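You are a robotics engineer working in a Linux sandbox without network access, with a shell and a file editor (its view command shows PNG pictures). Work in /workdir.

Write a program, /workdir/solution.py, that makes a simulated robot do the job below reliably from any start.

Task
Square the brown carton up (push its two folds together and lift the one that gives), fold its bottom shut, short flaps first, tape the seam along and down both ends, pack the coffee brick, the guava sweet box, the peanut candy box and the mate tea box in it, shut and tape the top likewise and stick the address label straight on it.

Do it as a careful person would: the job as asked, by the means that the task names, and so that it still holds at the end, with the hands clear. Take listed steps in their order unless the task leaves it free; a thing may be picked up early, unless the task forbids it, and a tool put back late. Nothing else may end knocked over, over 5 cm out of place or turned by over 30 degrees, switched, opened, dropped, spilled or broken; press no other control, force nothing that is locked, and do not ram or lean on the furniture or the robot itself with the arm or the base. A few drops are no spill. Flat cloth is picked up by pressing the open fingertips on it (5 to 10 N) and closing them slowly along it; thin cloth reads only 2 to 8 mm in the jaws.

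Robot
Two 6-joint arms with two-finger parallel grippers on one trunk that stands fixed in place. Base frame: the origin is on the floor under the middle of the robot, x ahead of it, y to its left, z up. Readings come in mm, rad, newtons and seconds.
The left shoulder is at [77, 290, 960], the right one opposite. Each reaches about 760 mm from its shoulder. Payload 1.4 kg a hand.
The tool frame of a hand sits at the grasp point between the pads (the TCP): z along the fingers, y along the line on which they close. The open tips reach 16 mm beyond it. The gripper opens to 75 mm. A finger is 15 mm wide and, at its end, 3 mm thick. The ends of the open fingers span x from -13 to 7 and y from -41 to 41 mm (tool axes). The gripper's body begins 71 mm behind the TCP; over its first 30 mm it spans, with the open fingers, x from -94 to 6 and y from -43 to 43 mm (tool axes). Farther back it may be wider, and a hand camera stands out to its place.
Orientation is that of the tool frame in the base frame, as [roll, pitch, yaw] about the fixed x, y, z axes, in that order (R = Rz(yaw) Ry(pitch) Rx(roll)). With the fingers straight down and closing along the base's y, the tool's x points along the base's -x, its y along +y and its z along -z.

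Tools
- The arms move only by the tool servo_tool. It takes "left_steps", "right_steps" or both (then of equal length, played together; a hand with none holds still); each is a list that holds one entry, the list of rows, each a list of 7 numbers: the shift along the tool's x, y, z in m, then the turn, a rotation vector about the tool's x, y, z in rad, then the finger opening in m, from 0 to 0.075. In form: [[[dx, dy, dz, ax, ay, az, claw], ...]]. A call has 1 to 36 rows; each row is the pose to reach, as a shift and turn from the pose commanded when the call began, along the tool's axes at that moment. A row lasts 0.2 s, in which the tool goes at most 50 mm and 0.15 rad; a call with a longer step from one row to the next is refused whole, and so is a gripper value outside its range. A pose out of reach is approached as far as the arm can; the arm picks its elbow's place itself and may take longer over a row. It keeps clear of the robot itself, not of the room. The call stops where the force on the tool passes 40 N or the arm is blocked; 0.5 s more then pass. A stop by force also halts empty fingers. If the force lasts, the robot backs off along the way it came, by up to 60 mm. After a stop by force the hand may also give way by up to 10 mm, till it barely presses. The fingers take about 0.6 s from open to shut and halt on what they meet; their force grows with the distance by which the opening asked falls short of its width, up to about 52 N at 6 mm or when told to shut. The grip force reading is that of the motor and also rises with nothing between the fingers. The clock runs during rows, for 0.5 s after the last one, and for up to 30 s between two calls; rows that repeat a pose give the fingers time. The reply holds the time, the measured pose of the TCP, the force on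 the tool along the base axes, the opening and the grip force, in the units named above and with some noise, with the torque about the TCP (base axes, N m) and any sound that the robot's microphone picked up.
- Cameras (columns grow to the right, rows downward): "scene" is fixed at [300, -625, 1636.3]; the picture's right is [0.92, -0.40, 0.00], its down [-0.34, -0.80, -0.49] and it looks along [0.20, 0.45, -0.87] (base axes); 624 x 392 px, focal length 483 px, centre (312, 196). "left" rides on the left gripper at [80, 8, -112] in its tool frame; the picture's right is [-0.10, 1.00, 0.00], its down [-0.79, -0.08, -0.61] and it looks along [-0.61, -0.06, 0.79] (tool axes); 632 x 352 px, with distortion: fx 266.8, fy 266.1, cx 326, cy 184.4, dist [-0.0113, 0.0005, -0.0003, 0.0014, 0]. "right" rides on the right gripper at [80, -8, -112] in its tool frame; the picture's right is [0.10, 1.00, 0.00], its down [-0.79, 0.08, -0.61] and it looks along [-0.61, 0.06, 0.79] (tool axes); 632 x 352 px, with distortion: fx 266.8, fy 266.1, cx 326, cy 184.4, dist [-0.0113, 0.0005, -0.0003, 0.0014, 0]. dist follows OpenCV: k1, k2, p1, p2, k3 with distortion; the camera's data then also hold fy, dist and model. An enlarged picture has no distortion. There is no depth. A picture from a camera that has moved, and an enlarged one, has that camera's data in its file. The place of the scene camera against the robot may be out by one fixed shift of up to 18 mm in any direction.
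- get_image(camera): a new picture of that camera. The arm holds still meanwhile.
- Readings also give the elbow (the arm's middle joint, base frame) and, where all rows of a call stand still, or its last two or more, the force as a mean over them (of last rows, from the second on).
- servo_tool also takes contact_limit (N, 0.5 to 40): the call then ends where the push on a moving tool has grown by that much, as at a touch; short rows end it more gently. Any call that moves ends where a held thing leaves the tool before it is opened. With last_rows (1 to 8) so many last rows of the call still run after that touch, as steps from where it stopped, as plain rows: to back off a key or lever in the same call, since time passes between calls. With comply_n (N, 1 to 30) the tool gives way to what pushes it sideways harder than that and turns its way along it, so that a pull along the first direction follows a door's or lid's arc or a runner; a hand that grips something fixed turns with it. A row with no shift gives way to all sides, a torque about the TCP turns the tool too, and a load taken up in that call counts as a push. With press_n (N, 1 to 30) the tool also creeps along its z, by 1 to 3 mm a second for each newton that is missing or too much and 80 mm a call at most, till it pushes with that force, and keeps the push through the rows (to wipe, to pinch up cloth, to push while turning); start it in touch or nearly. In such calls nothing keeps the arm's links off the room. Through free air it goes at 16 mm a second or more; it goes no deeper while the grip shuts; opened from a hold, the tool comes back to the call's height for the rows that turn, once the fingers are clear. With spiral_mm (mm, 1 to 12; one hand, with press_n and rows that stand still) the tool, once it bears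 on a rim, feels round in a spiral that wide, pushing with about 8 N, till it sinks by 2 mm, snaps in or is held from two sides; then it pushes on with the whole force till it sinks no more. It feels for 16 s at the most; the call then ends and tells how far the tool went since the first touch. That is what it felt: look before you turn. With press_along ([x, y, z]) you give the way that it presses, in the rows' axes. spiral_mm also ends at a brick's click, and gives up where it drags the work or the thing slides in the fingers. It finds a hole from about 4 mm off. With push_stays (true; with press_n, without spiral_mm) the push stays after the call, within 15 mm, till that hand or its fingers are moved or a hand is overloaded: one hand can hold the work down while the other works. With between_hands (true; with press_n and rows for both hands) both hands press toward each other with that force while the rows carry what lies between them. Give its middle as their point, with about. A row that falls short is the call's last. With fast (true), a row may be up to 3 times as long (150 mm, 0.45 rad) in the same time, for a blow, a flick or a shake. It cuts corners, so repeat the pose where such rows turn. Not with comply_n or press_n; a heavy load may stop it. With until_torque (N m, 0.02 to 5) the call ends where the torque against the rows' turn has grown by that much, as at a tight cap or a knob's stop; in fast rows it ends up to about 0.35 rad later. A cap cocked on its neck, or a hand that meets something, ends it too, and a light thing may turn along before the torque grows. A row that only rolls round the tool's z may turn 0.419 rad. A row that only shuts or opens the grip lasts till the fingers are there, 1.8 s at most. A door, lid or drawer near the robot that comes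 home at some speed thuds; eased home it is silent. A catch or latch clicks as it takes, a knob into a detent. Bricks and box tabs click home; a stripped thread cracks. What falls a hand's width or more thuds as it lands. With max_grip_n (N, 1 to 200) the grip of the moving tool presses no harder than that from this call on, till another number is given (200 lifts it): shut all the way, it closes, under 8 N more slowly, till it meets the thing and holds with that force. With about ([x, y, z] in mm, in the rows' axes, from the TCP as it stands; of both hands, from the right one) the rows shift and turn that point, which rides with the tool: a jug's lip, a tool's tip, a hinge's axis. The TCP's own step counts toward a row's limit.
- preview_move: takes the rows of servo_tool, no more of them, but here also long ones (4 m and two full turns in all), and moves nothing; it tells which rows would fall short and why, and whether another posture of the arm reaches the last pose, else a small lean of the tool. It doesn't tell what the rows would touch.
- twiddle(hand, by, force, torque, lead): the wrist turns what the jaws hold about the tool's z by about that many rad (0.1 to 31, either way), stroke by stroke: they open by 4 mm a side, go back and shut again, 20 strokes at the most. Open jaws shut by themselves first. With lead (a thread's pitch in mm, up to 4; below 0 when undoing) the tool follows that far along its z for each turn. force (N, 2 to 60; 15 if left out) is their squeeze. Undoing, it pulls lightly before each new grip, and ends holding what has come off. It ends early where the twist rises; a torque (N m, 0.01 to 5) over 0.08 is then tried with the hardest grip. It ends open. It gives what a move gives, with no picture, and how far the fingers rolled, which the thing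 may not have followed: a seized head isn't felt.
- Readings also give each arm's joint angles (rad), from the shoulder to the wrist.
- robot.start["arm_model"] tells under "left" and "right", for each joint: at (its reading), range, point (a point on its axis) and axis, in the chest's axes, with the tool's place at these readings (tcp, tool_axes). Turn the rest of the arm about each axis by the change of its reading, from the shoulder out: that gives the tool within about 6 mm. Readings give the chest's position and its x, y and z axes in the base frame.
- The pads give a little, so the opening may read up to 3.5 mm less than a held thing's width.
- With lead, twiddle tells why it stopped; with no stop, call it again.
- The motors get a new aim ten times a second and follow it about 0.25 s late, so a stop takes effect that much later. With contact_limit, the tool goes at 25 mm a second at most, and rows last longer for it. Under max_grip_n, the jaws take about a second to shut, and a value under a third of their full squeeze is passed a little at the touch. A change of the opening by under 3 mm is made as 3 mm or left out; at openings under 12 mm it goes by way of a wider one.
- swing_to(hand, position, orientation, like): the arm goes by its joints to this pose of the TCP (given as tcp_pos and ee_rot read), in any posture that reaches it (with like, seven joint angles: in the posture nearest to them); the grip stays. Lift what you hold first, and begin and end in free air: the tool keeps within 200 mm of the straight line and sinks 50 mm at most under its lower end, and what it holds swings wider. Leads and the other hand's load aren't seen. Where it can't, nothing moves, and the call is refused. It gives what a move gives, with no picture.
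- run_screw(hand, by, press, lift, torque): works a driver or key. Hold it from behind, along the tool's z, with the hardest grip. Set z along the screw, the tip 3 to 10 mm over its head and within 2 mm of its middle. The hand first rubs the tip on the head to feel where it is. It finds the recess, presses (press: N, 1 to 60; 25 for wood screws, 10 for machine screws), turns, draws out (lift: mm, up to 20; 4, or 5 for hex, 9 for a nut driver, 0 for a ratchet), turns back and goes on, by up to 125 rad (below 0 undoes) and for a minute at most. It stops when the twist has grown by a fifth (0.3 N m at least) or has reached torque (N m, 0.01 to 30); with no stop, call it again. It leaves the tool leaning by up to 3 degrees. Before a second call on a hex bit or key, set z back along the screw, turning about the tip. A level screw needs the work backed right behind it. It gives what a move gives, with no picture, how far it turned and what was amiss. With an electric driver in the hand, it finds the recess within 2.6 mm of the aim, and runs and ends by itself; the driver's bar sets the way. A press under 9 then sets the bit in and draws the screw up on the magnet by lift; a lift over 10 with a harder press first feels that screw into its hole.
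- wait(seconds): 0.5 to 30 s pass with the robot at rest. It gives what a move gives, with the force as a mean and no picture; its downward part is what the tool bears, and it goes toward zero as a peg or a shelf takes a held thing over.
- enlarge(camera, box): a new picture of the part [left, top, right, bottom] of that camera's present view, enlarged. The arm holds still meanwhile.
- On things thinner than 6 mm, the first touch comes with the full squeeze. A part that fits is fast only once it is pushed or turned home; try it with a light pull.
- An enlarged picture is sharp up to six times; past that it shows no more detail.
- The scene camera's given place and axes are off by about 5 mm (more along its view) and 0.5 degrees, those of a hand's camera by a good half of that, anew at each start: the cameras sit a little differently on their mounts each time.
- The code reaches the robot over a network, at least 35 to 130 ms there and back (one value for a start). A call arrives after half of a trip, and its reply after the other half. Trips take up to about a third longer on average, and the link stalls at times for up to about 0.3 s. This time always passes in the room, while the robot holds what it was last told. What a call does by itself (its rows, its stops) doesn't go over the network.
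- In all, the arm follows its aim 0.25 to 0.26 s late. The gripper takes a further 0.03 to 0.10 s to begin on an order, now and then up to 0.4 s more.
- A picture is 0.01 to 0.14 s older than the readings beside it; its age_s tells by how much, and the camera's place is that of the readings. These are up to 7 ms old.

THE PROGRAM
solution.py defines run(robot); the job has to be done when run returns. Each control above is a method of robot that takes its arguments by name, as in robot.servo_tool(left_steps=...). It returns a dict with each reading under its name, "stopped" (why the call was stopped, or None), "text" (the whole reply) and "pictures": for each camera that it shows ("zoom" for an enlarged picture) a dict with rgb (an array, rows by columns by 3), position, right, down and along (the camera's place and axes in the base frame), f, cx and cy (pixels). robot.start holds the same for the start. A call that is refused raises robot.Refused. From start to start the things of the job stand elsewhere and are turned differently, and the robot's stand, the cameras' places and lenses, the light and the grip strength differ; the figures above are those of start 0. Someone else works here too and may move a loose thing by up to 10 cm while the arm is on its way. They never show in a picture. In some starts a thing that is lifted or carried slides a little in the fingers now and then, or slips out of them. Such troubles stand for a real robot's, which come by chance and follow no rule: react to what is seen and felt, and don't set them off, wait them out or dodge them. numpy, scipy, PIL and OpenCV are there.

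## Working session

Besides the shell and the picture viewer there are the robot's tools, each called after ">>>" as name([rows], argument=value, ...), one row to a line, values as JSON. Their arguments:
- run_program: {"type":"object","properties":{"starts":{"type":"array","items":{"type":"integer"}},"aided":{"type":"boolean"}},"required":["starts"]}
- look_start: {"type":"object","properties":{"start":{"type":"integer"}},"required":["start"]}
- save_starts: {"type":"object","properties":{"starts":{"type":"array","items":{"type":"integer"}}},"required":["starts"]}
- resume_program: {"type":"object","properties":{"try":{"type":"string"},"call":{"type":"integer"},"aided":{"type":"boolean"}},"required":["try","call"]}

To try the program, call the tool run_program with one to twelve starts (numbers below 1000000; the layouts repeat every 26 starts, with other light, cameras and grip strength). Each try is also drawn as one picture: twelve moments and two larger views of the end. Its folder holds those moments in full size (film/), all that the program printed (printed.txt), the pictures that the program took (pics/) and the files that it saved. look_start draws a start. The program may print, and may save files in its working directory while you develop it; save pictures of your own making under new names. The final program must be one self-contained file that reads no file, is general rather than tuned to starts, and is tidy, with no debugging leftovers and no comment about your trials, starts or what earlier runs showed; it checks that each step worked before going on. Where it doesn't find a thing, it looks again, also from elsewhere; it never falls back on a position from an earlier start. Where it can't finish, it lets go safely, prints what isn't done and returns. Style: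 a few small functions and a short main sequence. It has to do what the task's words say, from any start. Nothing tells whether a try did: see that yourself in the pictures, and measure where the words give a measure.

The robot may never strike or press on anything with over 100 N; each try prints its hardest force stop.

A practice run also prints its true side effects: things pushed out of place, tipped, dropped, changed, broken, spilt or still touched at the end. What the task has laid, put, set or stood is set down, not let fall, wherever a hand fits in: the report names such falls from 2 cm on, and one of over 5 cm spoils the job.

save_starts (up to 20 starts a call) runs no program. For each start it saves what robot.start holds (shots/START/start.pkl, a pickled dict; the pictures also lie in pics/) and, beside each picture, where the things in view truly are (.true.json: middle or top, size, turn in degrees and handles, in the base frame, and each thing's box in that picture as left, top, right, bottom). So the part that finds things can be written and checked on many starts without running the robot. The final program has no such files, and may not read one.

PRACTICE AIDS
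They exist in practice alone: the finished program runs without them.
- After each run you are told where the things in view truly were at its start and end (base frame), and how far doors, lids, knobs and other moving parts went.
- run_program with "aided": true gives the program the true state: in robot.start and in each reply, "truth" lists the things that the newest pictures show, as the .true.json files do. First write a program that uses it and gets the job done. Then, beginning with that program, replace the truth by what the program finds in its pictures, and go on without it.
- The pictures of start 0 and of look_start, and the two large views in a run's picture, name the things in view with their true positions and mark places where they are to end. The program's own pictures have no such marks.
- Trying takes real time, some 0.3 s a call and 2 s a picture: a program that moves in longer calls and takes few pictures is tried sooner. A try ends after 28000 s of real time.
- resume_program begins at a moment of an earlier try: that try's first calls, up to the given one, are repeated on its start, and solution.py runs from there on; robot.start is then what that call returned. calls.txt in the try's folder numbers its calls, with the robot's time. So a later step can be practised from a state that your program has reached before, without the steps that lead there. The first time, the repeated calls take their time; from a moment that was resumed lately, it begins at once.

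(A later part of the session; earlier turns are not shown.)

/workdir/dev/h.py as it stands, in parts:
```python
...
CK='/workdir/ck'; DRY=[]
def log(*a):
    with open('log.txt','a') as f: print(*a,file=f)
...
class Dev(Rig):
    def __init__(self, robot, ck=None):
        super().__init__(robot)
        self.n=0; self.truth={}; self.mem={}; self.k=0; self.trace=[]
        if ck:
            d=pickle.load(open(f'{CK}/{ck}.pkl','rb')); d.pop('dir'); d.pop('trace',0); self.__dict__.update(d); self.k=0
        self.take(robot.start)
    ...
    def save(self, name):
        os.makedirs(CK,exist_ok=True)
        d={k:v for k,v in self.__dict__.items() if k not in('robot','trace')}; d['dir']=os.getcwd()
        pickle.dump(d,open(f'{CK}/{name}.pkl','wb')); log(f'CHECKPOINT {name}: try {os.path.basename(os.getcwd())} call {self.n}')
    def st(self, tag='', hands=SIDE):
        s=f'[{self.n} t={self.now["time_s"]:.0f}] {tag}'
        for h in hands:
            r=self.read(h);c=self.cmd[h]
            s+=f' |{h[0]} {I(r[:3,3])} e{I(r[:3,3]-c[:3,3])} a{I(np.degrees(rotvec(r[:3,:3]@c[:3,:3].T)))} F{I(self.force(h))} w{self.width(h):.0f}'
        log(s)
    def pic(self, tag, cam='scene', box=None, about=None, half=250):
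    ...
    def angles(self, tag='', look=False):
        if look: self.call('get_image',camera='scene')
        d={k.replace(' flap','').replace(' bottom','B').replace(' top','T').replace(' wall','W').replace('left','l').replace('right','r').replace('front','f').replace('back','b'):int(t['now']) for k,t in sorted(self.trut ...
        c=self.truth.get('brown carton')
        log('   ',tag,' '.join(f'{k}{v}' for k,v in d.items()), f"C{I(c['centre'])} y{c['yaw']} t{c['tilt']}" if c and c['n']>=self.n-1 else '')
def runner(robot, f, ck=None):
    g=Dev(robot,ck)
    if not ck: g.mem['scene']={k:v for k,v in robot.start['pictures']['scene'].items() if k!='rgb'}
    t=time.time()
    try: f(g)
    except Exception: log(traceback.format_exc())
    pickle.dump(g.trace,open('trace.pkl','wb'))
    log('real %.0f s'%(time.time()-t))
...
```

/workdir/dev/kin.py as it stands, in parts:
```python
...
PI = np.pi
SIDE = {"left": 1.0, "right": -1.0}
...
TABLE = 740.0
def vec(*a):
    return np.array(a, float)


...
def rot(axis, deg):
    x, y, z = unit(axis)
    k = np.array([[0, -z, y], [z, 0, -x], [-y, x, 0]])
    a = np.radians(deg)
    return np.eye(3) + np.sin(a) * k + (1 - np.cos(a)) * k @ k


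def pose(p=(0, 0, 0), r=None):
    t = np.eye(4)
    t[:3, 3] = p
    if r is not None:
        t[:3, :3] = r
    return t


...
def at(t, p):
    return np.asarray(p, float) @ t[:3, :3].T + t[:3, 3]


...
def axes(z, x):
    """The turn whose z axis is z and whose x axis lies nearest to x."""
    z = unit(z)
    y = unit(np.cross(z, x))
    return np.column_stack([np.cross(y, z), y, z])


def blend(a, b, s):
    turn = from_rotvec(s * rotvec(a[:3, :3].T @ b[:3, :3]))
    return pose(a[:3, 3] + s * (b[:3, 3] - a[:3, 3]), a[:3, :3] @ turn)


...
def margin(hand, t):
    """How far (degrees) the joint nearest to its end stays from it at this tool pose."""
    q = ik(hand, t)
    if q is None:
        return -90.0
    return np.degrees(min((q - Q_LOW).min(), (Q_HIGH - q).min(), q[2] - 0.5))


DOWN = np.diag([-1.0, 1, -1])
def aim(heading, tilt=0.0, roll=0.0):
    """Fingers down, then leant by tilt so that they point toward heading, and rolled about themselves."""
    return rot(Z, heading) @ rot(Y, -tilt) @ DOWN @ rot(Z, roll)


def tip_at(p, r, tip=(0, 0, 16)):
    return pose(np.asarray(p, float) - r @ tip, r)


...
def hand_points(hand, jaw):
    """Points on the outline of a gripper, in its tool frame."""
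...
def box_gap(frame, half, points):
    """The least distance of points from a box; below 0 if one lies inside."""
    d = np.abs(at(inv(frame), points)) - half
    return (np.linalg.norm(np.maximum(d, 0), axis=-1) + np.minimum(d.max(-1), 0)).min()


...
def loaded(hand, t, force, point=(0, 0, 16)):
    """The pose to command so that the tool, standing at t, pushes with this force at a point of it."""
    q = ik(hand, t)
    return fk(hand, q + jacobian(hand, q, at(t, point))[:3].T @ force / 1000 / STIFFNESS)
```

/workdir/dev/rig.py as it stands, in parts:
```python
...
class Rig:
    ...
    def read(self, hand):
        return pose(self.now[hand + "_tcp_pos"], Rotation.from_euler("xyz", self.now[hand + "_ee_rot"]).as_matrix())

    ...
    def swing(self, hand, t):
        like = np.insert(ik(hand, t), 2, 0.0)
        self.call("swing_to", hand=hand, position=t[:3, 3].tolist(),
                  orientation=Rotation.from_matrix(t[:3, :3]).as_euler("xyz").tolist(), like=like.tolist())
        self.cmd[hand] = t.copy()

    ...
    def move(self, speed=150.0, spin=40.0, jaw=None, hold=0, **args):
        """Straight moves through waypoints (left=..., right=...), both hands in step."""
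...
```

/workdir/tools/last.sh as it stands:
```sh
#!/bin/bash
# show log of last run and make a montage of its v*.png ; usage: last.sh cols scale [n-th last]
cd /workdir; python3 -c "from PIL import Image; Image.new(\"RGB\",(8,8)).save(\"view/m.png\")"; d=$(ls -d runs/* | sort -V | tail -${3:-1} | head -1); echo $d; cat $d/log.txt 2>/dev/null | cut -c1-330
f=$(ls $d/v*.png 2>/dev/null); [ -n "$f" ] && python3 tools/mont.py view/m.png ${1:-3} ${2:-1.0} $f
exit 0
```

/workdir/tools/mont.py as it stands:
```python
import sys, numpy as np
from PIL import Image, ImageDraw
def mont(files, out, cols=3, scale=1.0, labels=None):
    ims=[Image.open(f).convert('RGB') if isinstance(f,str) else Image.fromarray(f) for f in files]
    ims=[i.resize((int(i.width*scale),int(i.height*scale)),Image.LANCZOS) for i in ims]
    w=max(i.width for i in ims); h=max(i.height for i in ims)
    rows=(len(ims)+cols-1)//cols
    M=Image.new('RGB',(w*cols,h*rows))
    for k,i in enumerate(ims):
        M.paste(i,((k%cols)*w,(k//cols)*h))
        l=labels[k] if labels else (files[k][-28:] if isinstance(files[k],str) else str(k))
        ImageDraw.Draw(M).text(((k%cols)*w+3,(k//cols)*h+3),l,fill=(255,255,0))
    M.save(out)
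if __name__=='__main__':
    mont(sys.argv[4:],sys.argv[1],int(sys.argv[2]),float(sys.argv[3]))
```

```bash
cd /workdir && cat > dev/turn.py <<'E'
from h import *
def palm(hand, way):
    """Tool pose in the frame of the carton's middle (x along it, z up) for a hand that presses on an end wall."""
    start, tilt, sign = way
    n, s = X * SIDE[hand], rot(X, -start) @ -Y
    return tip_at(-n * 103.5, axes(n * np.cos(np.radians(tilt)) - s * np.sin(np.radians(tilt)), sign * s))
def clear(g, h, Ts, jaw):
    P = np.vstack([at(T, hand_points(h, jaw)) for T in Ts])
    return min(box_gap(pose(t['centre'], rot(Z, t['yaw'])), np.array(t['size']) / 2, P) for k, t in g.truth.items() if 'size' in t and 'centre' in t and k != 'brown carton')
def turn(g, K, goal, yaw, jaw=60, F=10):
    mid = pose((*goal[:2], 905), rot(Z, yaw))
    path = [(K, 0), (pose((*K[:2, 3], 895), K[:3, :3]), 0)] + [(mid, a) for a in range(0, 91, 15)] + [(pose(goal, mid[:3, :3]), 90)]
    def place(h, w, T, a, gap=0): return T @ pose(-X * SIDE[h] * gap, rot(X, -a if h == 'left' else 0)) @ palm(h, w)
    jaws = dict(left=jaw, right=0); way = {}
    for h in SIDE:
        ways = [(p, b, s) for p in (range(10, 50, 5) if h == 'left' else range(30, 100, 10)) for b in ((25, 30, 35) if h == 'left' else (40,)) for s in (1, -1)]
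        m = [min(min(margin(h, place(h, w, *p)) for p in path), clear(g, h, [place(h, w, K, 0, d) for d in (0, 25)], jaws[h])) for w in ways]
        way[h] = ways[int(np.argmax(m))]; log('>>', h, way[h], round(max(m)))
    def both(ps, f=0, gap=0, up=0): return {h: [loaded(h, pose(Z * up) @ place(h, way[h], T, a, gap), T[:3, 0] * SIDE[h] * f) for T, a in ps] for h in SIDE}
    for h in SIDE: g.swing(h, both(path[:1], 0, 45, 90)[h][0])
    g.move(**both(path[:1], 0, 25), jaw=jaws); g.move(**both(path[:1], F), speed=25); g.st('squeeze'); g.angles(look=True)
    g.move(**both(path[1:2], F), speed=80); g.st('lift'); g.angles(look=True)
    g.move(**both(path[2:-1], F), speed=80, spin=30); g.st('turned'); g.angles(look=True)
    g.move(**both(path[-1:], F, 0, -3), speed=40); g.st('down'); g.angles(look=True)
    g.move(**both(path[-1:], 0, 30), speed=40); g.angles('free', look=True)
E
cat > solution.py <<'E'
import sys; sys.path.insert(0,'/workdir/dev')
from turn import *
def main(g):
    c=g.truth['brown carton']; K=pose((*c['centre'][:2],818),rot(Z,c['yaw']))@pose((6,0,0)); g.mem['skip']=[]
    turn(g,K,vec(440,-170,866),-70)
    g.pic('s',about=(460,-190,850)); g.angles(); g.save('up0')
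def run(robot): runner(robot,main,'sq3')
E
python3 tools/dry.py 17 sq3
```

```text
>> left (35, 35, -1) 25
>> right (40, 40, 1) 20
dry ok, sim time 18
```

>>> resume_program(try="033_start17", call=62, aided=true)

```text
start 17: the program ran to its end; ended at 91 s after 14 calls; force stops 0; side effects: wj carton left is still touched; picture: runs/035_start17/film.png
truly, at the start (base frame, mm): brown carton middle [487.0, -77.0, 742.0], turned -91.0 degrees; coffee brick middle [372.0, 210.0, 764.0], turned -85.0 degrees; brown carton inside top [442.0, -76.0, 818.0], turned -91.0 degrees; guava sweet box middle [378.0, 110.0, 761.0], turned -90.0 degrees; peanut candy box middle [458.0, 214.0, 763.0], turned -88.0 degrees; mate tea box middle [464.0, 115.0, 764.0], turned -84.0 degrees; address label middle [576.0, 105.0, 815.0], turned -91.0 degrees; pantry tray middle [418.0, 162.0, 746.0], turned -87.0 degrees; brown carton left bottom flap middle [403.0, -50.0, 748.0], turned to 0.0 degrees (shut 90.0, open 0.0); brown carton front bottom flap middle [398.0, -75.0, 742.0], turned to 0.0 degrees (shut 90.0, open 0.0); label feeder middle [609.0, 105.0, 777.0], turned -91.0 degrees; brown carton left wall middle [487.0, -52.0, 748.0], turned to 2.0 degrees (shut 90.0, open 0.0); brown carton back bottom flap middle [395.0, -225.0, 751.0], turned to 0.0 degrees (shut 90.0, open 0.0); brown carton right bottom flap middle [398.0, -250.0, 744.0], turned to -0.0 degrees (shut 90.0, open 0.0); brown carton left top flap middle [572.0, -54.0, 748.0], turned to 0.0 degrees (shut 90.0, open 0.0); brown carton back wall middle [484.0, -227.0, 751.0], turned to 178.0 degrees (shut 90.0, open 0.0)
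truly, at the end (base frame, mm): brown carton middle [378.0, -36.0, 742.0], turned -79.0 degrees; coffee brick middle [371.0, 220.0, 764.0], turned -80.0 degrees; brown carton inside top [335.0, -45.0, 818.0], turned -79.0 degrees; guava sweet box middle [384.0, 121.0, 761.0], turned -85.0 degrees; peanut candy box middle [456.0, 232.0, 763.0], turned -83.0 degrees; mate tea box middle [469.0, 133.0, 764.0], turned -79.0 degrees; address label middle [576.0, 105.0, 815.0], turned -91.0 degrees; brown carton left wall middle [369.0, 9.0, 796.0], turned to 42.5 degrees (shut 90.0, open 0.0); brown carton back wall middle [400.0, -145.0, 847.0], turned to 137.5 degrees (shut 90.0, open 0.0); brown carton left top flap middle [453.0, 25.0, 795.0], turned to 2.2 degrees (shut 90.0, open 0.0); brown carton back top flap middle [487.0, -127.0, 847.0], turned to 0.1 degrees (shut 90.0, open 0.0); brown carton left bottom flap middle [286.0, -8.0, 796.0], turned to 0.0 degrees (shut 90.0, open 0.0); brown carton back bottom flap middle [313.0, -162.0, 847.0], turned to 0.2 degrees (shut 90.0, open 0.0); brown carton front top flap middle [466.0, -19.0, 742.0], turned to 0.2 degrees (shut 90.0, open 0.0); brown carton right top flap middle [493.0, -173.0, 793.0], turned to 0.0 degrees (shut 90.0, open 0.0); brown carton right wall middle [409.0, -190.0, 793.0], turned to 42.5 degrees (shut 90.0, open 0.0)
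truly, parts that move: brown carton left bottom flap turns from 90 (shut) to 0 (open) degrees: 0 at the start, 0 to 0 on the way, 0 at the end; brown carton front bottom flap turns from 90 (shut) to 0 (open) degrees: 0 at the start, 0 to 0.9 on the way, 0.9 at the end; brown carton left wall turns from 90 (shut) to 0 (open) degrees: 2 at the start, 2 to 85.3 on the way, 42.5 at the end; brown carton back bottom flap turns from 90 (shut) to 0 (open) degrees: 0 at the start, 0 to 0.2 on the way, 0.2 at the end; brown carton right bottom flap turns from 90 (shut) to 0 (open) degrees: -0 at the start, -0 to -0 on the way, 0 at the end; brown carton left top flap turns from 90 (shut) to 0 (open) degrees: 0 at the start, 0 to 2.2 on the way, 2.2 at the end; brown carton back wall turns from 90 (shut) to 0 (open) degrees: 178 at the start, 94.7 to 178 on the way, 137.5 at the end; brown carton right wall turns from 90 (shut) to 0 (open) degrees: 85.3 at the start, 42.4 to 85.3 on the way, 42.5 at the end
```

```bash
cd /workdir && tools/last.sh 2 1.0
```

```text
runs/035_start17
>> left (35, 35, -1) 25
>> right (40, 40, 1) 20
[66 t=80] squeeze |l (453,-48,832) e(4,5,-4) a(1,0,2) F(-2,2,2) w60 |r (436,-260,826) e(1,-3,-4) a(-1,0,-1) F(1,-2,-2) w0
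     bB0 bT0 bW116 fB0 lB0 lT0 lW63 rB0 rT0 rW63 C(470,-151,775) y-88.0 t20
[68 t=82] lift |l (453,-51,912) e(4,2,-1) a(0,-1,1) F(-1,1,-1) w60 |r (437,-260,904) e(3,-3,-4) a(-1,-1,-1) F(0,-1,-2) w0
     bB0 bW119 fB0 lB0 lT0 lW61 rB0 rT0 rW61 C(451,-150,834) y-76.0 t36
[70 t=87] turned |l (421,-68,924) e(5,0,1) a(0,-2,1) F(-2,1,0) w60 |r (467,-274,918) e(1,-1,1) a(0,0,0) F(-2,1,0) w0
     bB0 bT0 bW108 fB0 fT1 lB0 lT0 lW71 rB0 rT0 rW71 C(422,-122,742) y-67.0 t0
[72 t=89] down |l (416,-71,889) e(0,-2,7) a(-1,-1,-1) F(0,0,2) w60 |r (466,-273,878) e(0,0,4) a(0,0,0) F(0,1,2) w0
     bB0 bT0 bW131 lB0 lT0 lW48 rB0 rT0 rW48 C(402,-81,742) y-65.0 t0
    free bB0 bT0 bW137 fB0 lB0 lT2 lW42 rT0 rW42 C(379,-36,742) y-79.0 t0
     bB0 bT0 bW137 fB0 lB0 lT2 lW42 rT0 rW42 C(378,-36,742) y-79.0 t0
CHECKPOINT up0: try 035_start17 call 76
real 22 s
```

```bash
cd /workdir
cat > dev/flap.py <<'E'
from h import *
def walls(g):
    """hinge middle (top of standing carton) and inward direction for each wall"""
    c=g.truth['brown carton']; u=rot(Z,c['yaw'])@X; w=np.cross(Z,u); a=np.radians(g.truth['right wall']['now']); s=u*np.cos(a)+w*np.sin(a)
    f=vec(*c['centre'])+Z*50.5+w*1.75; n=np.cross(s,Z)
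    return dict(front=(f,w),back=(f+150*s,-w),left=(f-100*u+75*s-Z*3.5,n),right=(f+100*u+75*s-Z*3.5,-n),mid=(f+75*s,u))
def arc(W,a,r,out=3.5):
    p,n=W; a=np.radians(a); return p+r*(Z*np.cos(a)+n*np.sin(a))+out*(Z*np.sin(a)-n*np.cos(a))
def heading(n): return np.degrees(np.arctan2(n[1],n[0]))
E
cat > solution.py <<'E'
import sys; sys.path.insert(0,'/workdir/dev')
from flap import *
def main(g):
    if DRY: g.truth['brown carton']=dict(centre=[406,-191,866],yaw=-81); g.truth['right wall']=dict(now=73); g.cmd.update(left=tip_at((330,150,980),DOWN),right=tip_at((300,-480,980),DOWN)); g.robot.cmd=dict(g.cmd); g.truth.pop('red tape gun',0)
    else: g.pic('s')
    W=walls(g); log(W)
    R={h:aim(heading(W[h][1]),40) for h in SIDE}
    def both(angs,out=3.5): return {h:[tip_at(arc(W[h],a,48,out),R[h],(3,0,16)) for a in angs] for h in SIDE}
    for h in SIDE: g.swing(h,pose(Z*30)@both([0],70)[h][0])
    g.move(**both([0],20),jaw=dict(left=0,right=0),hold=2); g.angles(look=True)
    last=0
    for a in (30,60,90,115,135):
        g.move(**both(np.linspace(last,a,3)[1:]),speed=50); g.st(a); g.angles(look=True); last=a
    g.pic('in',about=W['mid'][0],half=200)
    g.move(**both([120,105,90,70,50]),speed=50); g.angles(look=True)
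    g.move(**both([30],60),speed=80); g.pic('out',about=W['mid'][0],half=200); g.angles(); g.save('fl1')
def run(robot): runner(robot,main)
E
python3 tools/dry.py 17
```

```text
Traceback (most recent call last):
  File "/workdir/dev/h.py", line 76, in runner
    try: f(g)
         ~^^^
  File "/workdir/solution.py", line 9, in main
    for h in SIDE: g.swing(h,pose(Z*30)@both([0],70)[h][0])
                   ~~~~~~~^^^^^^^^^^^^^^^^^^^^^^^^^^^^^^^^^
  File "/workdir/dev/rig.py", line 33, in swing
    like = np.insert(ik(hand, t), 2, 0.0)
IndexError: index 2 is out of bounds for axis 0 with size 1

real 0 s

dry ok, sim time 0
```

```bash
cd /workdir && python3 - <<'E'
s=open('solution.py').read()
s=s.replace("""    R={h:aim(heading(W[h][1]),40) for h in SIDE}
    def both(angs,out=3.5): return {h:[tip_at(arc(W[h],a,48,out),R[h],(3,0,16)) for a in angs] for h in SIDE}
    for h in SIDE: g.swing(h,pose(Z*30)@both([0],70)[h][0])""","""    def R(h,a):
        r=aim(heading(W[h][1]),np.interp(a,(30,110),(60,40))); return rot(W[h][1],-15*(h=='left'))@r
    def both(angs,out=3.5): return {h:[tip_at(arc(W[h],a,48,out),R(h,a),(3,0,16)) for a in angs] for h in SIDE}
    log('>>',[[round(margin(h,T)) for T in both([0,30,60,90,135])[h]+both([0],70)[h]] for h in SIDE])
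    for h in SIDE: g.swing(h,both([0],70)[h][0])""")
open('solution.py','w').write(s)
E
python3 tools/dry.py 17
```

```text
!! swing margin left [480.533199152235, -21.22221820877035, 971.2369555215259]
!! swing margin right [486.18020978463994, -381.48797589188393, 971.5980762113534]
>> [[-90, -90, -90, -90, -90, -10], [-10, -2, 10, 17, 23, -32]]
!! reach left [-90. -90. -90. -90.]
!! reach right [-22. -15. -15. -15.]
Traceback (most recent call last):
  File "/workdir/dev/h.py", line 76, in runner
    try: f(g)
         ~^^^
  File "/workdir/solution.py", line 12, in main
    g.move(**both([0],20),jaw=dict(left=0,right=0),hold=2); g.angles(look=True)
                                                            ~~~~~~~~^^^^^^^^^^^
  File "/workdir/dev/h.py", line 69, in angles
    d={k.replace(' flap','').replace(' bottom','B').replace(' top','T').replace(' wall','W').replace('left','l').replace('right','r').replace('front','f').replace('back','b'):int(t['now']) for k,t in sorted(self.truth.items()) if 'now' in t and t['n']>=self.n-1}
                                                                                                                                                                                                                                                     ~^^^^^
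KeyError: 'n'

real 0 s

dry ok, sim time 5
```

```bash
cd /workdir && cat > dev/plan.py <<'E'
from kin import *
def dense(hand, jaw):
    """Denser outline of a gripper (without the last 14 mm of the fingers)."""
    out = []
    zs, backs, thicks = (-58, -40, -20, 0, 16), (-80, -52, -35, -16, -5), (21, 16, 11, 6, 3.5)
    for z in np.arange(-58, 3, 10):
        b, t = np.interp(z, zs, backs), np.interp(z, zs, thicks)
        for s in (-1, 1):
            out += [(x, s * (jaw / 2 + np.interp(x, (b, 6), (4, t))), z) for x in np.linspace(b, 6, 2 + int(-b / 14))]
    out += [(x, y, z) for x in np.linspace(-94, 6, 9) for y in np.linspace(-43, 43, 8) for z in (-68, -84, -101) if z == -68 or x in (-94, 6) or abs(y) == 43]
    out += [(-44 + 36 * np.cos(a), 36 * np.sin(a), z) for a in np.arange(12) * PI / 6 for z in range(-200, -110, 14)]
    out += [(x, 8 * SIDE[hand] + y, z) for x in range(12, 93, 10) for y in (-14, 14) for z in (-102, -115, -128)]
    return np.array(out, float)
def slab(p, a, b, n, la, lb, t=3.5):
    """box from point p: +-la/2 along a, lb along b, t along n"""
    return pose(p + b * lb / 2 + n * t / 2, np.column_stack([a, b, np.cross(a, b)])), vec(la / 2, lb / 2, t / 2)
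def flap_box(W, ang, width):
    p, n = W; a = np.radians(ang)
    return slab(p, np.cross(n, Z), Z * np.cos(a) + n * np.sin(a), Z * np.sin(a) - n * np.cos(a), width, 76)
def carton(W, **ang):
    out = []
    for k in ('front', 'back', 'left', 'right'):
        w = 200 if k in ('front', 'back') else 146
        out += [flap_box(W[k], ang.get(k, 0), w), slab(W[k][0], np.cross(W[k][1], Z), -Z, -W[k][1], w, W[k][0][2] - TABLE)]
    return out
def gap(P, T, boxes):
    Q = at(T, P); return min(box_gap(*b, Q) for b in boxes)
TURNS = [(h, t, r) for t in range(10, 81, 10) for h in range(-180, 180, 15) for r in range(-180, 180, 30)]
def pick(hand, steps, jaw=0, n=1, tip=(0, 0, 16), turns=TURNS, cap=12):
    """steps: (tip point, boxes). Best fixed turn."""
    P = dense(hand, jaw); out = []
    for w in turns:
        R = aim(*w); m = 99
        for p, _ in steps:
            m = min(m, margin(hand, tip_at(p, R, tip)))
            if m < 2: break
        if m >= 2:
            c = min(gap(P, tip_at(p, R, tip), B) for p, B in steps)
            out.append((round(min(m / 2, c, cap) + m / 100, 2), w, round(m), round(c)))
    out.sort(reverse=True)
    return out[:n]
E
cat > /tmp/a.py <<'E'
import sys; sys.path.insert(0,'/workdir/dev')
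from plan import *; from flap import *
class G: truth={'brown carton':dict(centre=[406,-191,866],yaw=-81),'right wall':dict(now=73)}
W=walls(G)
for h in SIDE:
  for angs in ((0,45,90),(60,100,135),(0,45,90,135)):
    print(h,angs,pick(h,[(arc(W[h],a,50,20 if a==0 else 3.5),carton(W,**{h:a})) for a in angs],n=4))
for h in SIDE:
  for k in ('front','back'):
    print(h,k,pick(h,[(arc(W[k],a,50,20 if a==0 else 3.5),carton(W,left=90,right=90,**{k:a})) for a in (0,45,90)],n=4))
E
time python3 /tmp/a.py
```

```text
left (0, 45, 90) [(np.float64(7.25), (-75, 40, -90), 18, 7), (np.float64(6.25), (-60, 40, -90), 36, 6), (np.float64(5.97), (-45, 40, -60), 34, 6), (np.float64(5.88), (-60, 40, -60), 25, 6)]
left (60, 100, 135) [(np.float64(0.48), (-60, 40, -30), 18, 0), (np.float64(0.21), (-60, 40, -120), 13, 0), (np.float64(-0.05), (-75, 40, -120), 28, 0), (np.float64(-0.07), (-90, 70, 30), 39, 0)]
left (0, 45, 90, 135) [(np.float64(0.49), (-60, 40, -30), 18, 0), (np.float64(0.34), (-75, 60, -60), 50, 0), (np.float64(0.21), (-60, 40, -120), 13, 0), (np.float64(-0.05), (-75, 40, -120), 28, 0)]
right (0, 45, 90) [(np.float64(9.48), (45, 30, 90), 27, 9), (np.float64(9.13), (45, 30, 0), 28, 9), (np.float64(9.08), (60, 30, 0), 18, 9), (np.float64(8.91), (45, 20, 120), 20, 9)]
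right (60, 100, 135) [(np.float64(4.45), (-60, 20, 30), 17, 4), (np.float64(4.26), (0, 10, -90), 20, 4), (np.float64(3.93), (-45, 30, 30), 34, 4), (np.float64(3.91), (-15, 10, -120), 21, 4)]
right (0, 45, 90, 135) [(np.float64(2.61), (-75, 10, 30), 6, 3), (np.float64(1.96), (-30, 10, 30), 10, 2), (np.float64(1.95), (-60, 10, 30), 8, 2), (np.float64(1.63), (-45, 10, 30), 10, 2)]
left front [(np.float64(7.34), (-45, 40, 90), 27, 7), (np.float64(5.85), (-30, 40, -60), 22, 6), (np.float64(5.76), (-15, 40, -60), 13, 6), (np.float64(5.76), (-45, 40, 60), 13, 6)]
left back [(np.float64(-1.04), (-30, 80, -60), 40, -1), (np.float64(-1.07), (-45, 80, -60), 37, -1), (np.float64(-1.09), (-30, 70, -60), 28, -1), (np.float64(-1.2), (-45, 60, 90), 12, -1)]
right front [(np.float64(10.24), (15, 20, 90), 33, 10), (np.float64(10.19), (15, 20, -90), 35, 10), (np.float64(10.03), (30, 20, -60), 34, 10), (np.float64(9.77), (-15, 20, -120), 30, 9)]
right back [(np.float64(1.83), (-30, 20, 60), 12, 2), (np.float64(1.54), (45, 20, 120), 7, 1), (np.float64(1.5), (45, 20, -60), 13, 1), (np.float64(1.47), (15, 20, -90), 22, 1)]
real	0m5.215s
user	0m5.383s
sys	0m0.028s
```

```bash
cd /workdir && cat > solution.py <<'E'
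import sys; sys.path.insert(0,'/workdir/dev')
from flap import *; from plan import *
def main(g):
    if DRY: g.truth['brown carton']=dict(centre=[406,-191,866],yaw=-81,n=-9); g.truth['right wall']=dict(now=73,n=-9); g.cmd.update(left=tip_at((330,150,980),DOWN),right=tip_at((300,-480,980),DOWN)); g.robot.cmd=dict(g.cmd); g.truth.pop('red tape gun',0)
    else: g.pic('s')
    W=walls(g); h='right'
    def T(a,out=3.5): return tip_at(arc(W[h],a,50,out),blend(pose(r=aim(45,30,90)),pose(r=aim(0,10,60)),np.interp(a,(45,110),(0,1)))[:3,:3])
    log('>>',[round(gap(dense(h,0),T(a),carton(W,right=a))) for a in (0,30,60,90,115,135)])
    g.swing(h,T(0,70)); g.go(h,T(0,20),jaw=0,hold=2); g.angles(look=True)
    last=0
    for a in (20,40,60,90,115,135):
        g.go(h,[T(b) for b in np.linspace(last,a,3)[1:]],speed=50); g.st(a,[h]); g.angles(look=True); last=a
    g.pic('in',about=W['mid'][0],half=200)
    g.go(h,[T(b) for b in (120,105,90,70,50)],speed=50); g.angles(look=True)
    g.go(h,T(30,60),speed=80); g.pic('out',about=W['mid'][0],half=200); g.angles(); g.save('fl1')
def run(robot): runner(robot,main)
E
python3 tools/dry.py 17
```

```text
>> [-2, 6, 11, 12, 3, 0]
dry ok, sim time 15
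```

>>> resume_program(try="034_start17", call=80, aided=true)

```text
start 17: the program crashed; ended at 97 s after 0 calls; force stops 0; side effects: none; picture: runs/036_start17/film.png
truly, at the start (base frame, mm): brown carton middle [487.0, -77.0, 742.0], turned -91.0 degrees; coffee brick middle [372.0, 210.0, 764.0], turned -85.0 degrees; brown carton inside top [442.0, -76.0, 818.0], turned -91.0 degrees; guava sweet box middle [378.0, 110.0, 761.0], turned -90.0 degrees; peanut candy box middle [458.0, 214.0, 763.0], turned -88.0 degrees; mate tea box middle [464.0, 115.0, 764.0], turned -84.0 degrees; address label middle [576.0, 105.0, 815.0], turned -91.0 degrees; pantry tray middle [418.0, 162.0, 746.0], turned -87.0 degrees; brown carton left bottom flap middle [403.0, -50.0, 748.0], turned to 0.0 degrees (shut 90.0, open 0.0); brown carton front bottom flap middle [398.0, -75.0, 742.0], turned to 0.0 degrees (shut 90.0, open 0.0); label feeder middle [609.0, 105.0, 777.0], turned -91.0 degrees; brown carton left wall middle [487.0, -52.0, 748.0], turned to 2.0 degrees (shut 90.0, open 0.0); brown carton back bottom flap middle [395.0, -225.0, 751.0], turned to 0.0 degrees (shut 90.0, open 0.0); brown carton right bottom flap middle [398.0, -250.0, 744.0], turned to -0.0 degrees (shut 90.0, open 0.0); brown carton left top flap middle [572.0, -54.0, 748.0], turned to 0.0 degrees (shut 90.0, open 0.0); brown carton back wall middle [484.0, -227.0, 751.0], turned to 178.0 degrees (shut 90.0, open 0.0)
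truly, at the end (base frame, mm): brown carton middle [406.0, -191.0, 866.0], turned -81.0 degrees; coffee brick middle [372.0, 210.0, 764.0], turned -85.0 degrees; brown carton inside top [482.0, -179.0, 911.0], turned -81.0 degrees; guava sweet box middle [378.0, 110.0, 761.0], turned -90.0 degrees; peanut candy box middle [458.0, 214.0, 763.0], turned -88.0 degrees; mate tea box middle [464.0, 115.0, 764.0], turned -84.0 degrees; address label middle [576.0, 105.0, 815.0], turned -91.0 degrees; pantry tray middle [418.0, 162.0, 746.0], turned -87.0 degrees; brown carton right bottom flap middle [498.0, -301.0, 951.0], turned to 0.1 degrees (shut 90.0, open 0.0); brown carton left bottom flap middle [467.0, -101.0, 951.0], turned to 0.5 degrees (shut 90.0, open 0.0); brown carton right wall middle [498.0, -302.0, 866.0], turned to 73.0 degrees (shut 90.0, open 0.0); brown carton front bottom flap middle [406.0, -191.0, 955.0], turned to 0.0 degrees (shut 90.0, open 0.0); brown carton left wall middle [467.0, -100.0, 866.0], turned to 73.0 degrees (shut 90.0, open 0.0); red tape gun middle [483.0, -600.0, 769.0], turned -7.0 degrees; brown carton right top flap middle [498.0, -301.0, 782.0], turned to 0.0 degrees (shut 90.0, open 0.0); brown carton left top flap middle [467.0, -100.0, 782.0], turned to 0.0 degrees (shut 90.0, open 0.0)
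truly, parts that move: brown carton left bottom flap turns from 90 (shut) to 0 (open) degrees: 0 at the start, 0 to 0.5 on the way, 0.5 at the end; brown carton front bottom flap turns from 90 (shut) to 0 (open) degrees: 0 at the start, 0 to 0 on the way, 0 at the end; brown carton left wall turns from 90 (shut) to 0 (open) degrees: 2 at the start, 2 to 86.6 on the way, 73 at the end; brown carton back bottom flap turns from 90 (shut) to 0 (open) degrees: 0 at the start, 0 to 0 on the way, -0 at the end; brown carton right bottom flap turns from 90 (shut) to 0 (open) degrees: -0 at the start, -0 to 0.1 on the way, 0.1 at the end; brown carton left top flap turns from 90 (shut) to 0 (open) degrees: 0 at the start, 0 to 0 on the way, 0 at the end; brown carton back wall turns from 90 (shut) to 0 (open) degrees: 178 at the start, 93.4 to 178 on the way, 107 at the end; brown carton right wall turns from 90 (shut) to 0 (open) degrees: 85.3 at the start, 73 to 86.6 on the way, 73 at the end
Traceback (most recent call last):
  File "solution.py", line 16, in run
    def run(robot): runner(robot,main)
                    ~~~~~~^^^^^^^^^^^^
  File "/workdir/dev/h.py", line 74, in runner
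    if not ck: g.mem['scene']={k:v for k,v in robot.start['pictures']['scene'].items() if k!='rgb'}
                                              ~~~~~~~~~~~~~~~~~~~~~~~^^^^^^^^^
KeyError: 'scene'
```

```bash
cd /workdir && tools/last.sh 3 0.7
```

```text
runs/036_start17
```

View /workdir/view/m.png

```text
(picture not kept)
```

```bash
cd /workdir && python3 - <<'E'
s=open('dev/h.py').read()
s=s.replace("""        super().__init__(robot)
        self.n=0;""","""        if 'left_tcp_pos' not in robot.start:
            d=pickle.load(open(f'{CK}/{ck}.pkl','rb')); robot.start.update({k:v for k,v in d['now'].items() if k not in('pictures','truth')})
        super().__init__(robot)
        self.n=0;""")
open('dev/h.py','w').write(s)
import pickle,sys
sys.path.insert(0,'dev')
v=pickle.load(open('runs/034_start17/v02_s.pkl','rb')); d=pickle.load(open('ck/sq3.pkl','rb'))
d.update(now=v['now'],cmd=v['cmd'],truth=v['known'],n=80,jaw=dict(left=45,right=45)); pickle.dump(d,open('ck/up034.pkl','wb'))
s=open('solution.py').read()
import re
s=re.sub(r"    if DRY:.*\n    else:.*\n","",s).replace("runner(robot,main)","runner(robot,main,'up034')")
open('solution.py','w').write(s)
E
grep -n "left_tcp_pos" dev/h.py; python3 tools/dry.py 17 up034
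```

```text
12:        if 'left_tcp_pos' not in robot.start:
>> [-2, 6, 11, 12, 3, 0]
dry ok, sim time 15
```

>>> resume_program(try="034_start17", call=80, aided=true)

```text
start 17: the program ran to its end; ended at 113 s after 20 calls; force stops 0; side effects: none; picture: runs/037_start17/film.png
truly, at the start (base frame, mm): brown carton middle [487.0, -77.0, 742.0], turned -91.0 degrees; coffee brick middle [372.0, 210.0, 764.0], turned -85.0 degrees; brown carton inside top [442.0, -76.0, 818.0], turned -91.0 degrees; guava sweet box middle [378.0, 110.0, 761.0], turned -90.0 degrees; peanut candy box middle [458.0, 214.0, 763.0], turned -88.0 degrees; mate tea box middle [464.0, 115.0, 764.0], turned -84.0 degrees; address label middle [576.0, 105.0, 815.0], turned -91.0 degrees; pantry tray middle [418.0, 162.0, 746.0], turned -87.0 degrees; brown carton left bottom flap middle [403.0, -50.0, 748.0], turned to 0.0 degrees (shut 90.0, open 0.0); brown carton front bottom flap middle [398.0, -75.0, 742.0], turned to 0.0 degrees (shut 90.0, open 0.0); label feeder middle [609.0, 105.0, 777.0], turned -91.0 degrees; brown carton left wall middle [487.0, -52.0, 748.0], turned to 2.0 degrees (shut 90.0, open 0.0); brown carton back bottom flap middle [395.0, -225.0, 751.0], turned to 0.0 degrees (shut 90.0, open 0.0); brown carton right bottom flap middle [398.0, -250.0, 744.0], turned to -0.0 degrees (shut 90.0, open 0.0); brown carton left top flap middle [572.0, -54.0, 748.0], turned to 0.0 degrees (shut 90.0, open 0.0); brown carton back wall middle [484.0, -227.0, 751.0], turned to 178.0 degrees (shut 90.0, open 0.0)
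truly, at the end (base frame, mm): brown carton middle [413.0, -138.0, 866.0], turned -74.0 degrees; coffee brick middle [372.0, 210.0, 764.0], turned -85.0 degrees; brown carton inside top [487.0, -117.0, 911.0], turned -74.0 degrees; guava sweet box middle [378.0, 110.0, 761.0], turned -90.0 degrees; peanut candy box middle [458.0, 214.0, 763.0], turned -88.0 degrees; mate tea box middle [464.0, 115.0, 764.0], turned -84.0 degrees; address label middle [576.0, 105.0, 815.0], turned -91.0 degrees; brown carton right bottom flap middle [517.0, -237.0, 951.0], turned to 1.3 degrees (shut 90.0, open 0.0); brown carton right wall middle [517.0, -238.0, 866.0], turned to 73.0 degrees (shut 90.0, open 0.0); brown carton back bottom flap middle [567.0, -141.0, 955.0], turned to -0.0 degrees (shut 90.0, open 0.0); brown carton front bottom flap middle [413.0, -138.0, 955.0], turned to 0.0 degrees (shut 90.0, open 0.0); brown carton left bottom flap middle [463.0, -41.0, 951.0], turned to 0.5 degrees (shut 90.0, open 0.0); brown carton right top flap middle [517.0, -238.0, 782.0], turned to 0.0 degrees (shut 90.0, open 0.0); brown carton back wall middle [567.0, -141.0, 866.0], turned to 107.0 degrees (shut 90.0, open 0.0); brown carton left wall middle [463.0, -41.0, 866.0], turned to 73.0 degrees (shut 90.0, open 0.0); pantry tray middle [418.0, 162.0, 746.0], turned -87.0 degrees
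truly, parts that move: brown carton left bottom flap turns from 90 (shut) to 0 (open) degrees: 0 at the start, 0 to 0.5 on the way, 0.5 at the end; brown carton front bottom flap turns from 90 (shut) to 0 (open) degrees: 0 at the start, 0 to 0 on the way, 0 at the end; brown carton left wall turns from 90 (shut) to 0 (open) degrees: 2 at the start, 2 to 73 on the way, 73 at the end; brown carton back bottom flap turns from 90 (shut) to 0 (open) degrees: 0 at the start, 0 to 0 on the way, -0 at the end; brown carton right bottom flap turns from 90 (shut) to 0 (open) degrees: -0 at the start, -0 to 2.3 on the way, 1.3 at the end; brown carton left top flap turns from 90 (shut) to 0 (open) degrees: 0 at the start, 0 to 0 on the way, 0 at the end; brown carton back wall turns from 90 (shut) to 0 (open) degrees: 178 at the start, 107 to 178 on the way, 107 at the end; brown carton right wall turns from 90 (shut) to 0 (open) degrees: 73 at the start, 72.9 to 73 on the way, 73 at the end
```

```bash
cd /workdir && tools/last.sh 3 0.7
```

```text
runs/037_start17
>> [-2, 6, 11, 12, 3, 0]
     bB0 bT0 bW107 fB0 lB0 lW73 rB0 rT0 rW73 C(406,-191,866) y-81.0 t90
[84 t=101] 20 |r (492,-291,973) e(-2,1,-2) a(1,0,1) F(3,0,2) w0
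     bB0 bT0 bW107 fB0 lB0 lW73 rB0 rT0 rW73 C(407,-174,866) y-79.0 t90
[86 t=102] 40 |r (494,-276,966) e(-2,0,-1) a(0,1,1) F(2,-1,1) w0
     bB0 bT0 bW107 fB0 lB0 lW73 rB0 rT0 rW73 C(408,-161,866) y-78.0 t90
[88 t=103] 60 |r (496,-261,957) e(-2,2,1) a(1,0,1) F(2,0,1) w0
     bB0 bT0 bW107 fB0 lB0 lW73 rB1 rT0 rW73 C(408,-148,866) y-76.0 t90
[90 t=105] 90 |r (502,-250,934) e(1,2,2) a(1,-1,1) F(-2,2,-1) w0
     bB0 bT0 bW107 fB0 fT0 lB0 rB1 rT0 rW72 C(409,-141,866) y-75.0 t90
[92 t=106] 115 |r (504,-249,918) e(3,4,7) a(2,-1,1) F(-3,0,6) w0
     bB0 bT2 bW107 fB0 fT0 lB0 rB2 rT0 rW73 C(413,-139,866) y-75.0 t90
[94 t=108] 135 |r (502,-259,899) e(2,4,3) a(1,-1,0) F(-1,0,1) w0
     bB0 bT1 bW107 fB0 fT-1 lW73 rB1 rT0 rW73 C(413,-138,866) y-74.0 t90
     bB0 bT1 bW107 fB0 fT-1 lB0 rB1 rT0 rW73 C(413,-138,866) y-74.0 t90
     bB0 bW107 fB0 lB0 lW73 rB1 rT0 rW73 C(413,-138,866) y-74.0 t90
CHECKPOINT fl1: try 037_start17 call 100
real 16 s
```

View /workdir/view/m.png

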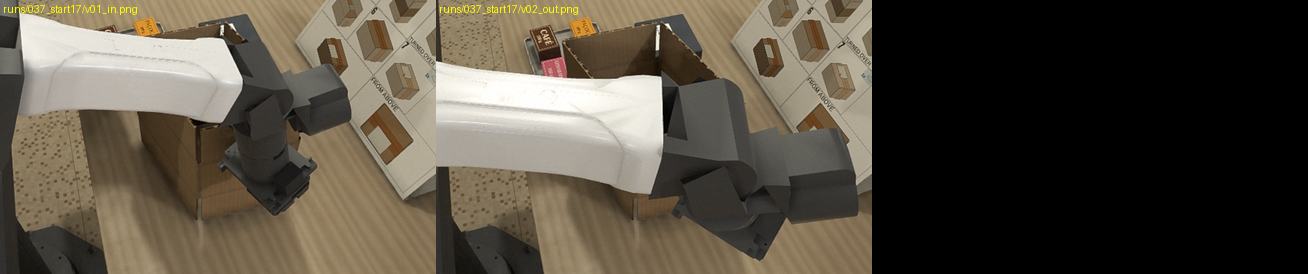

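```bash
cd /workdir
cat > solution.py <<'E'
import sys; sys.path.insert(0,'/workdir/dev')
from flap import *; from plan import *
def main(g):
    W=walls(g)
    def T(h,a,out=3.5):
        A,B=dict(right=(aim(45,30,90),aim(0,10,60)),left=(aim(-60,42,-90),aim(-60,40,-90)))[h]
        return tip_at(arc(W[h],a,50,out),blend(pose(r=A),pose(r=B),np.interp(a,(90,125),(0,1)))[:3,:3])
    for h in SIDE: g.swing(h,T(h,0,50))
    g.move(left=T('left',0,20),right=T('right',0,20),jaw=dict(left=0,right=0),hold=2)
    last=0
    for a in (20,45,70,95):
        g.move(**{h:[T(h,b) for b in np.linspace(last,a,3)[1:]] for h in SIDE},speed=50); g.st(a); g.angles(look=True); last=a
    g.pic('in',about=W['mid'][0],half=200); g.save('fl0')
    g.go('left',[T('left',b) for b in (75,50,30)]+[T('left',20,50)],speed=60); g.angles(look=True)
    h='right'
    for a in (115,135): g.go(h,T(h,a),speed=50); g.st(a,[h]); g.angles(look=True)
    g.go(h,[T(h,b) for b in (120,105,90,70,50)],speed=50); g.angles(look=True)
    g.go(h,T(h,30,60),speed=80); g.swing(h,tip_at((250,-430,980),DOWN)); g.pic('out',about=W['mid'][0],half=200); g.angles(); g.save('fl1')
def run(robot): runner(robot,main,'up034')
E
python3 tools/dry.py 17 up034
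```

```text
dry ok, sim time 22
```

>>> resume_program(try="034_start17", call=80, aided=true)

```text
start 17: the program ran to its end; ended at 118 s after 23 calls; force stops 0; side effects: wj carton left bottom is still touched; wj carton back bottom is still touched; picture: runs/038_start17/film.png
truly, at the start (base frame, mm): brown carton middle [487.0, -77.0, 742.0], turned -91.0 degrees; coffee brick middle [372.0, 210.0, 764.0], turned -85.0 degrees; brown carton inside top [442.0, -76.0, 818.0], turned -91.0 degrees; guava sweet box middle [378.0, 110.0, 761.0], turned -90.0 degrees; peanut candy box middle [458.0, 214.0, 763.0], turned -88.0 degrees; mate tea box middle [464.0, 115.0, 764.0], turned -84.0 degrees; address label middle [576.0, 105.0, 815.0], turned -91.0 degrees; pantry tray middle [418.0, 162.0, 746.0], turned -87.0 degrees; brown carton left bottom flap middle [403.0, -50.0, 748.0], turned to 0.0 degrees (shut 90.0, open 0.0); brown carton front bottom flap middle [398.0, -75.0, 742.0], turned to 0.0 degrees (shut 90.0, open 0.0); label feeder middle [609.0, 105.0, 777.0], turned -91.0 degrees; brown carton left wall middle [487.0, -52.0, 748.0], turned to 2.0 degrees (shut 90.0, open 0.0); brown carton back bottom flap middle [395.0, -225.0, 751.0], turned to 0.0 degrees (shut 90.0, open 0.0); brown carton right bottom flap middle [398.0, -250.0, 744.0], turned to -0.0 degrees (shut 90.0, open 0.0); brown carton left top flap middle [572.0, -54.0, 748.0], turned to 0.0 degrees (shut 90.0, open 0.0); brown carton back wall middle [484.0, -227.0, 751.0], turned to 178.0 degrees (shut 90.0, open 0.0)
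truly, at the end (base frame, mm): brown carton middle [403.0, -187.0, 866.0], turned -39.0 degrees; coffee brick middle [372.0, 210.0, 764.0], turned -85.0 degrees; brown carton inside top [451.0, -127.0, 911.0], turned -39.0 degrees; guava sweet box middle [378.0, 110.0, 761.0], turned -90.0 degrees; peanut candy box middle [458.0, 214.0, 763.0], turned -88.0 degrees; mate tea box middle [464.0, 115.0, 764.0], turned -84.0 degrees; address label middle [576.0, 105.0, 815.0], turned -91.0 degrees; brown carton left bottom flap middle [398.0, -98.0, 951.0], turned to 1.4 degrees (shut 90.0, open 0.0); brown carton back bottom flap middle [548.0, -138.0, 955.0], turned to -0.7 degrees (shut 90.0, open 0.0); brown carton front bottom flap middle [403.0, -187.0, 955.0], turned to 0.0 degrees (shut 90.0, open 0.0); brown carton left wall middle [398.0, -97.0, 867.0], turned to 56.9 degrees (shut 90.0, open 0.0); brown carton back wall middle [548.0, -138.0, 867.0], turned to 123.1 degrees (shut 90.0, open 0.0); brown carton right bottom flap middle [553.0, -227.0, 951.0], turned to 1.5 degrees (shut 90.0, open 0.0); brown carton left top flap middle [398.0, -97.0, 782.0], turned to 0.0 degrees (shut 90.0, open 0.0); brown carton right wall middle [553.0, -228.0, 866.0], turned to 56.9 degrees (shut 90.0, open 0.0); brown carton back top flap middle [548.0, -138.0, 778.0], turned to -0.1 degrees (shut 90.0, open 0.0)
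truly, parts that move: brown carton left bottom flap turns from 90 (shut) to 0 (open) degrees: 0 at the start, 0 to 1.6 on the way, 1.4 at the end; brown carton front bottom flap turns from 90 (shut) to 0 (open) degrees: 0 at the start, 0 to 0 on the way, 0 at the end; brown carton left wall turns from 90 (shut) to 0 (open) degrees: 2 at the start, 2 to 73 on the way, 56.9 at the end; brown carton back bottom flap turns from 90 (shut) to 0 (open) degrees: 0 at the start, -0.7 to 0 on the way, -0.7 at the end; brown carton right bottom flap turns from 90 (shut) to 0 (open) degrees: -0 at the start, -0 to 3 on the way, 1.5 at the end; brown carton left top flap turns from 90 (shut) to 0 (open) degrees: 0 at the start, 0 to 0 on the way, 0 at the end; brown carton back wall turns from 90 (shut) to 0 (open) degrees: 178 at the start, 107 to 178 on the way, 123.1 at the end; brown carton right wall turns from 90 (shut) to 0 (open) degrees: 73 at the start, 26 to 73 on the way, 56.9 at the end
```

```bash
cd /workdir && tools/last.sh 3 0.8
```

```text
runs/038_start17
[84 t=102] 20 |l (458,-106,974) e(-1,1,1) a(0,0,-1) F(-3,3,-2) w0 |r (493,-294,972) e(-1,-2,-3) a(0,0,1) F(2,-2,2) w0
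     bB0 bW120 fB0 lB1 lT0 lW60 rB2 rT0 rW60 C(369,-212,866) y-54.0 t90
[86 t=103] 45 |l (453,-122,962) e(-3,4,-1) a(1,0,-1) F(-3,6,0) w0 |r (496,-275,962) e(-1,-2,-2) a(0,0,0) F(3,-3,1) w0
     bB0 bW138 fB0 lB1 lT0 lW41 rB3 rT0 rW41 C(375,-194,866) y-45.0 t90
[88 t=105] 70 |l (451,-134,946) e(-3,4,1) a(1,1,-1) F(-1,1,1) w0 |r (498,-263,947) e(0,-2,0) a(0,0,0) F(2,-2,0) w0
     bB0 bW149 fB0 lB1 lT0 lW30 rB2 rT0 rW30 C(383,-189,866) y-37.0 t90
[90 t=106] 95 |l (452,-142,929) e(-2,1,5) a(0,0,0) F(-1,2,4) w0 |r (499,-256,929) e(0,0,2) a(0,0,1) F(0,-1,1) w0
     bB0 bW154 fB0 lB1 lT0 lW26 rB1 rT0 rW26 C(390,-193,866) y-31.0 t90
CHECKPOINT fl0: try 038_start17 call 92
     bB0 bW123 fB0 fT0 lB1 lW57 rB1 rT0 rW57 C(403,-187,866) y-40.0 t90
[95 t=111] 115 |r (503,-251,913) e(2,4,2) a(1,-1,2) F(-3,0,-1) w0
     bB0 bT0 bW123 fB0 fT0 lB1 lW56 rB1 rT0 rW56 C(403,-186,866) y-39.0 t90
[97 t=112] 135 |r (501,-261,897) e(1,2,1) a(1,-1,1) F(-3,0,0) w0
     bB0 bW123 fB0 fT0 lB1 lW56 rB1 rT0 rW56 C(403,-186,866) y-39.0 t90
     bB0 bW123 fB0 lB1 lT0 lW56 rB1 rT0 rW56 C(403,-186,866) y-39.0 t90
     bB0 bT0 bW123 fB0 lB1 lT0 lW56 rB1 rW56 C(403,-187,866) y-39.0 t90
CHECKPOINT fl1: try 038_start17 call 103
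real 31 s
```

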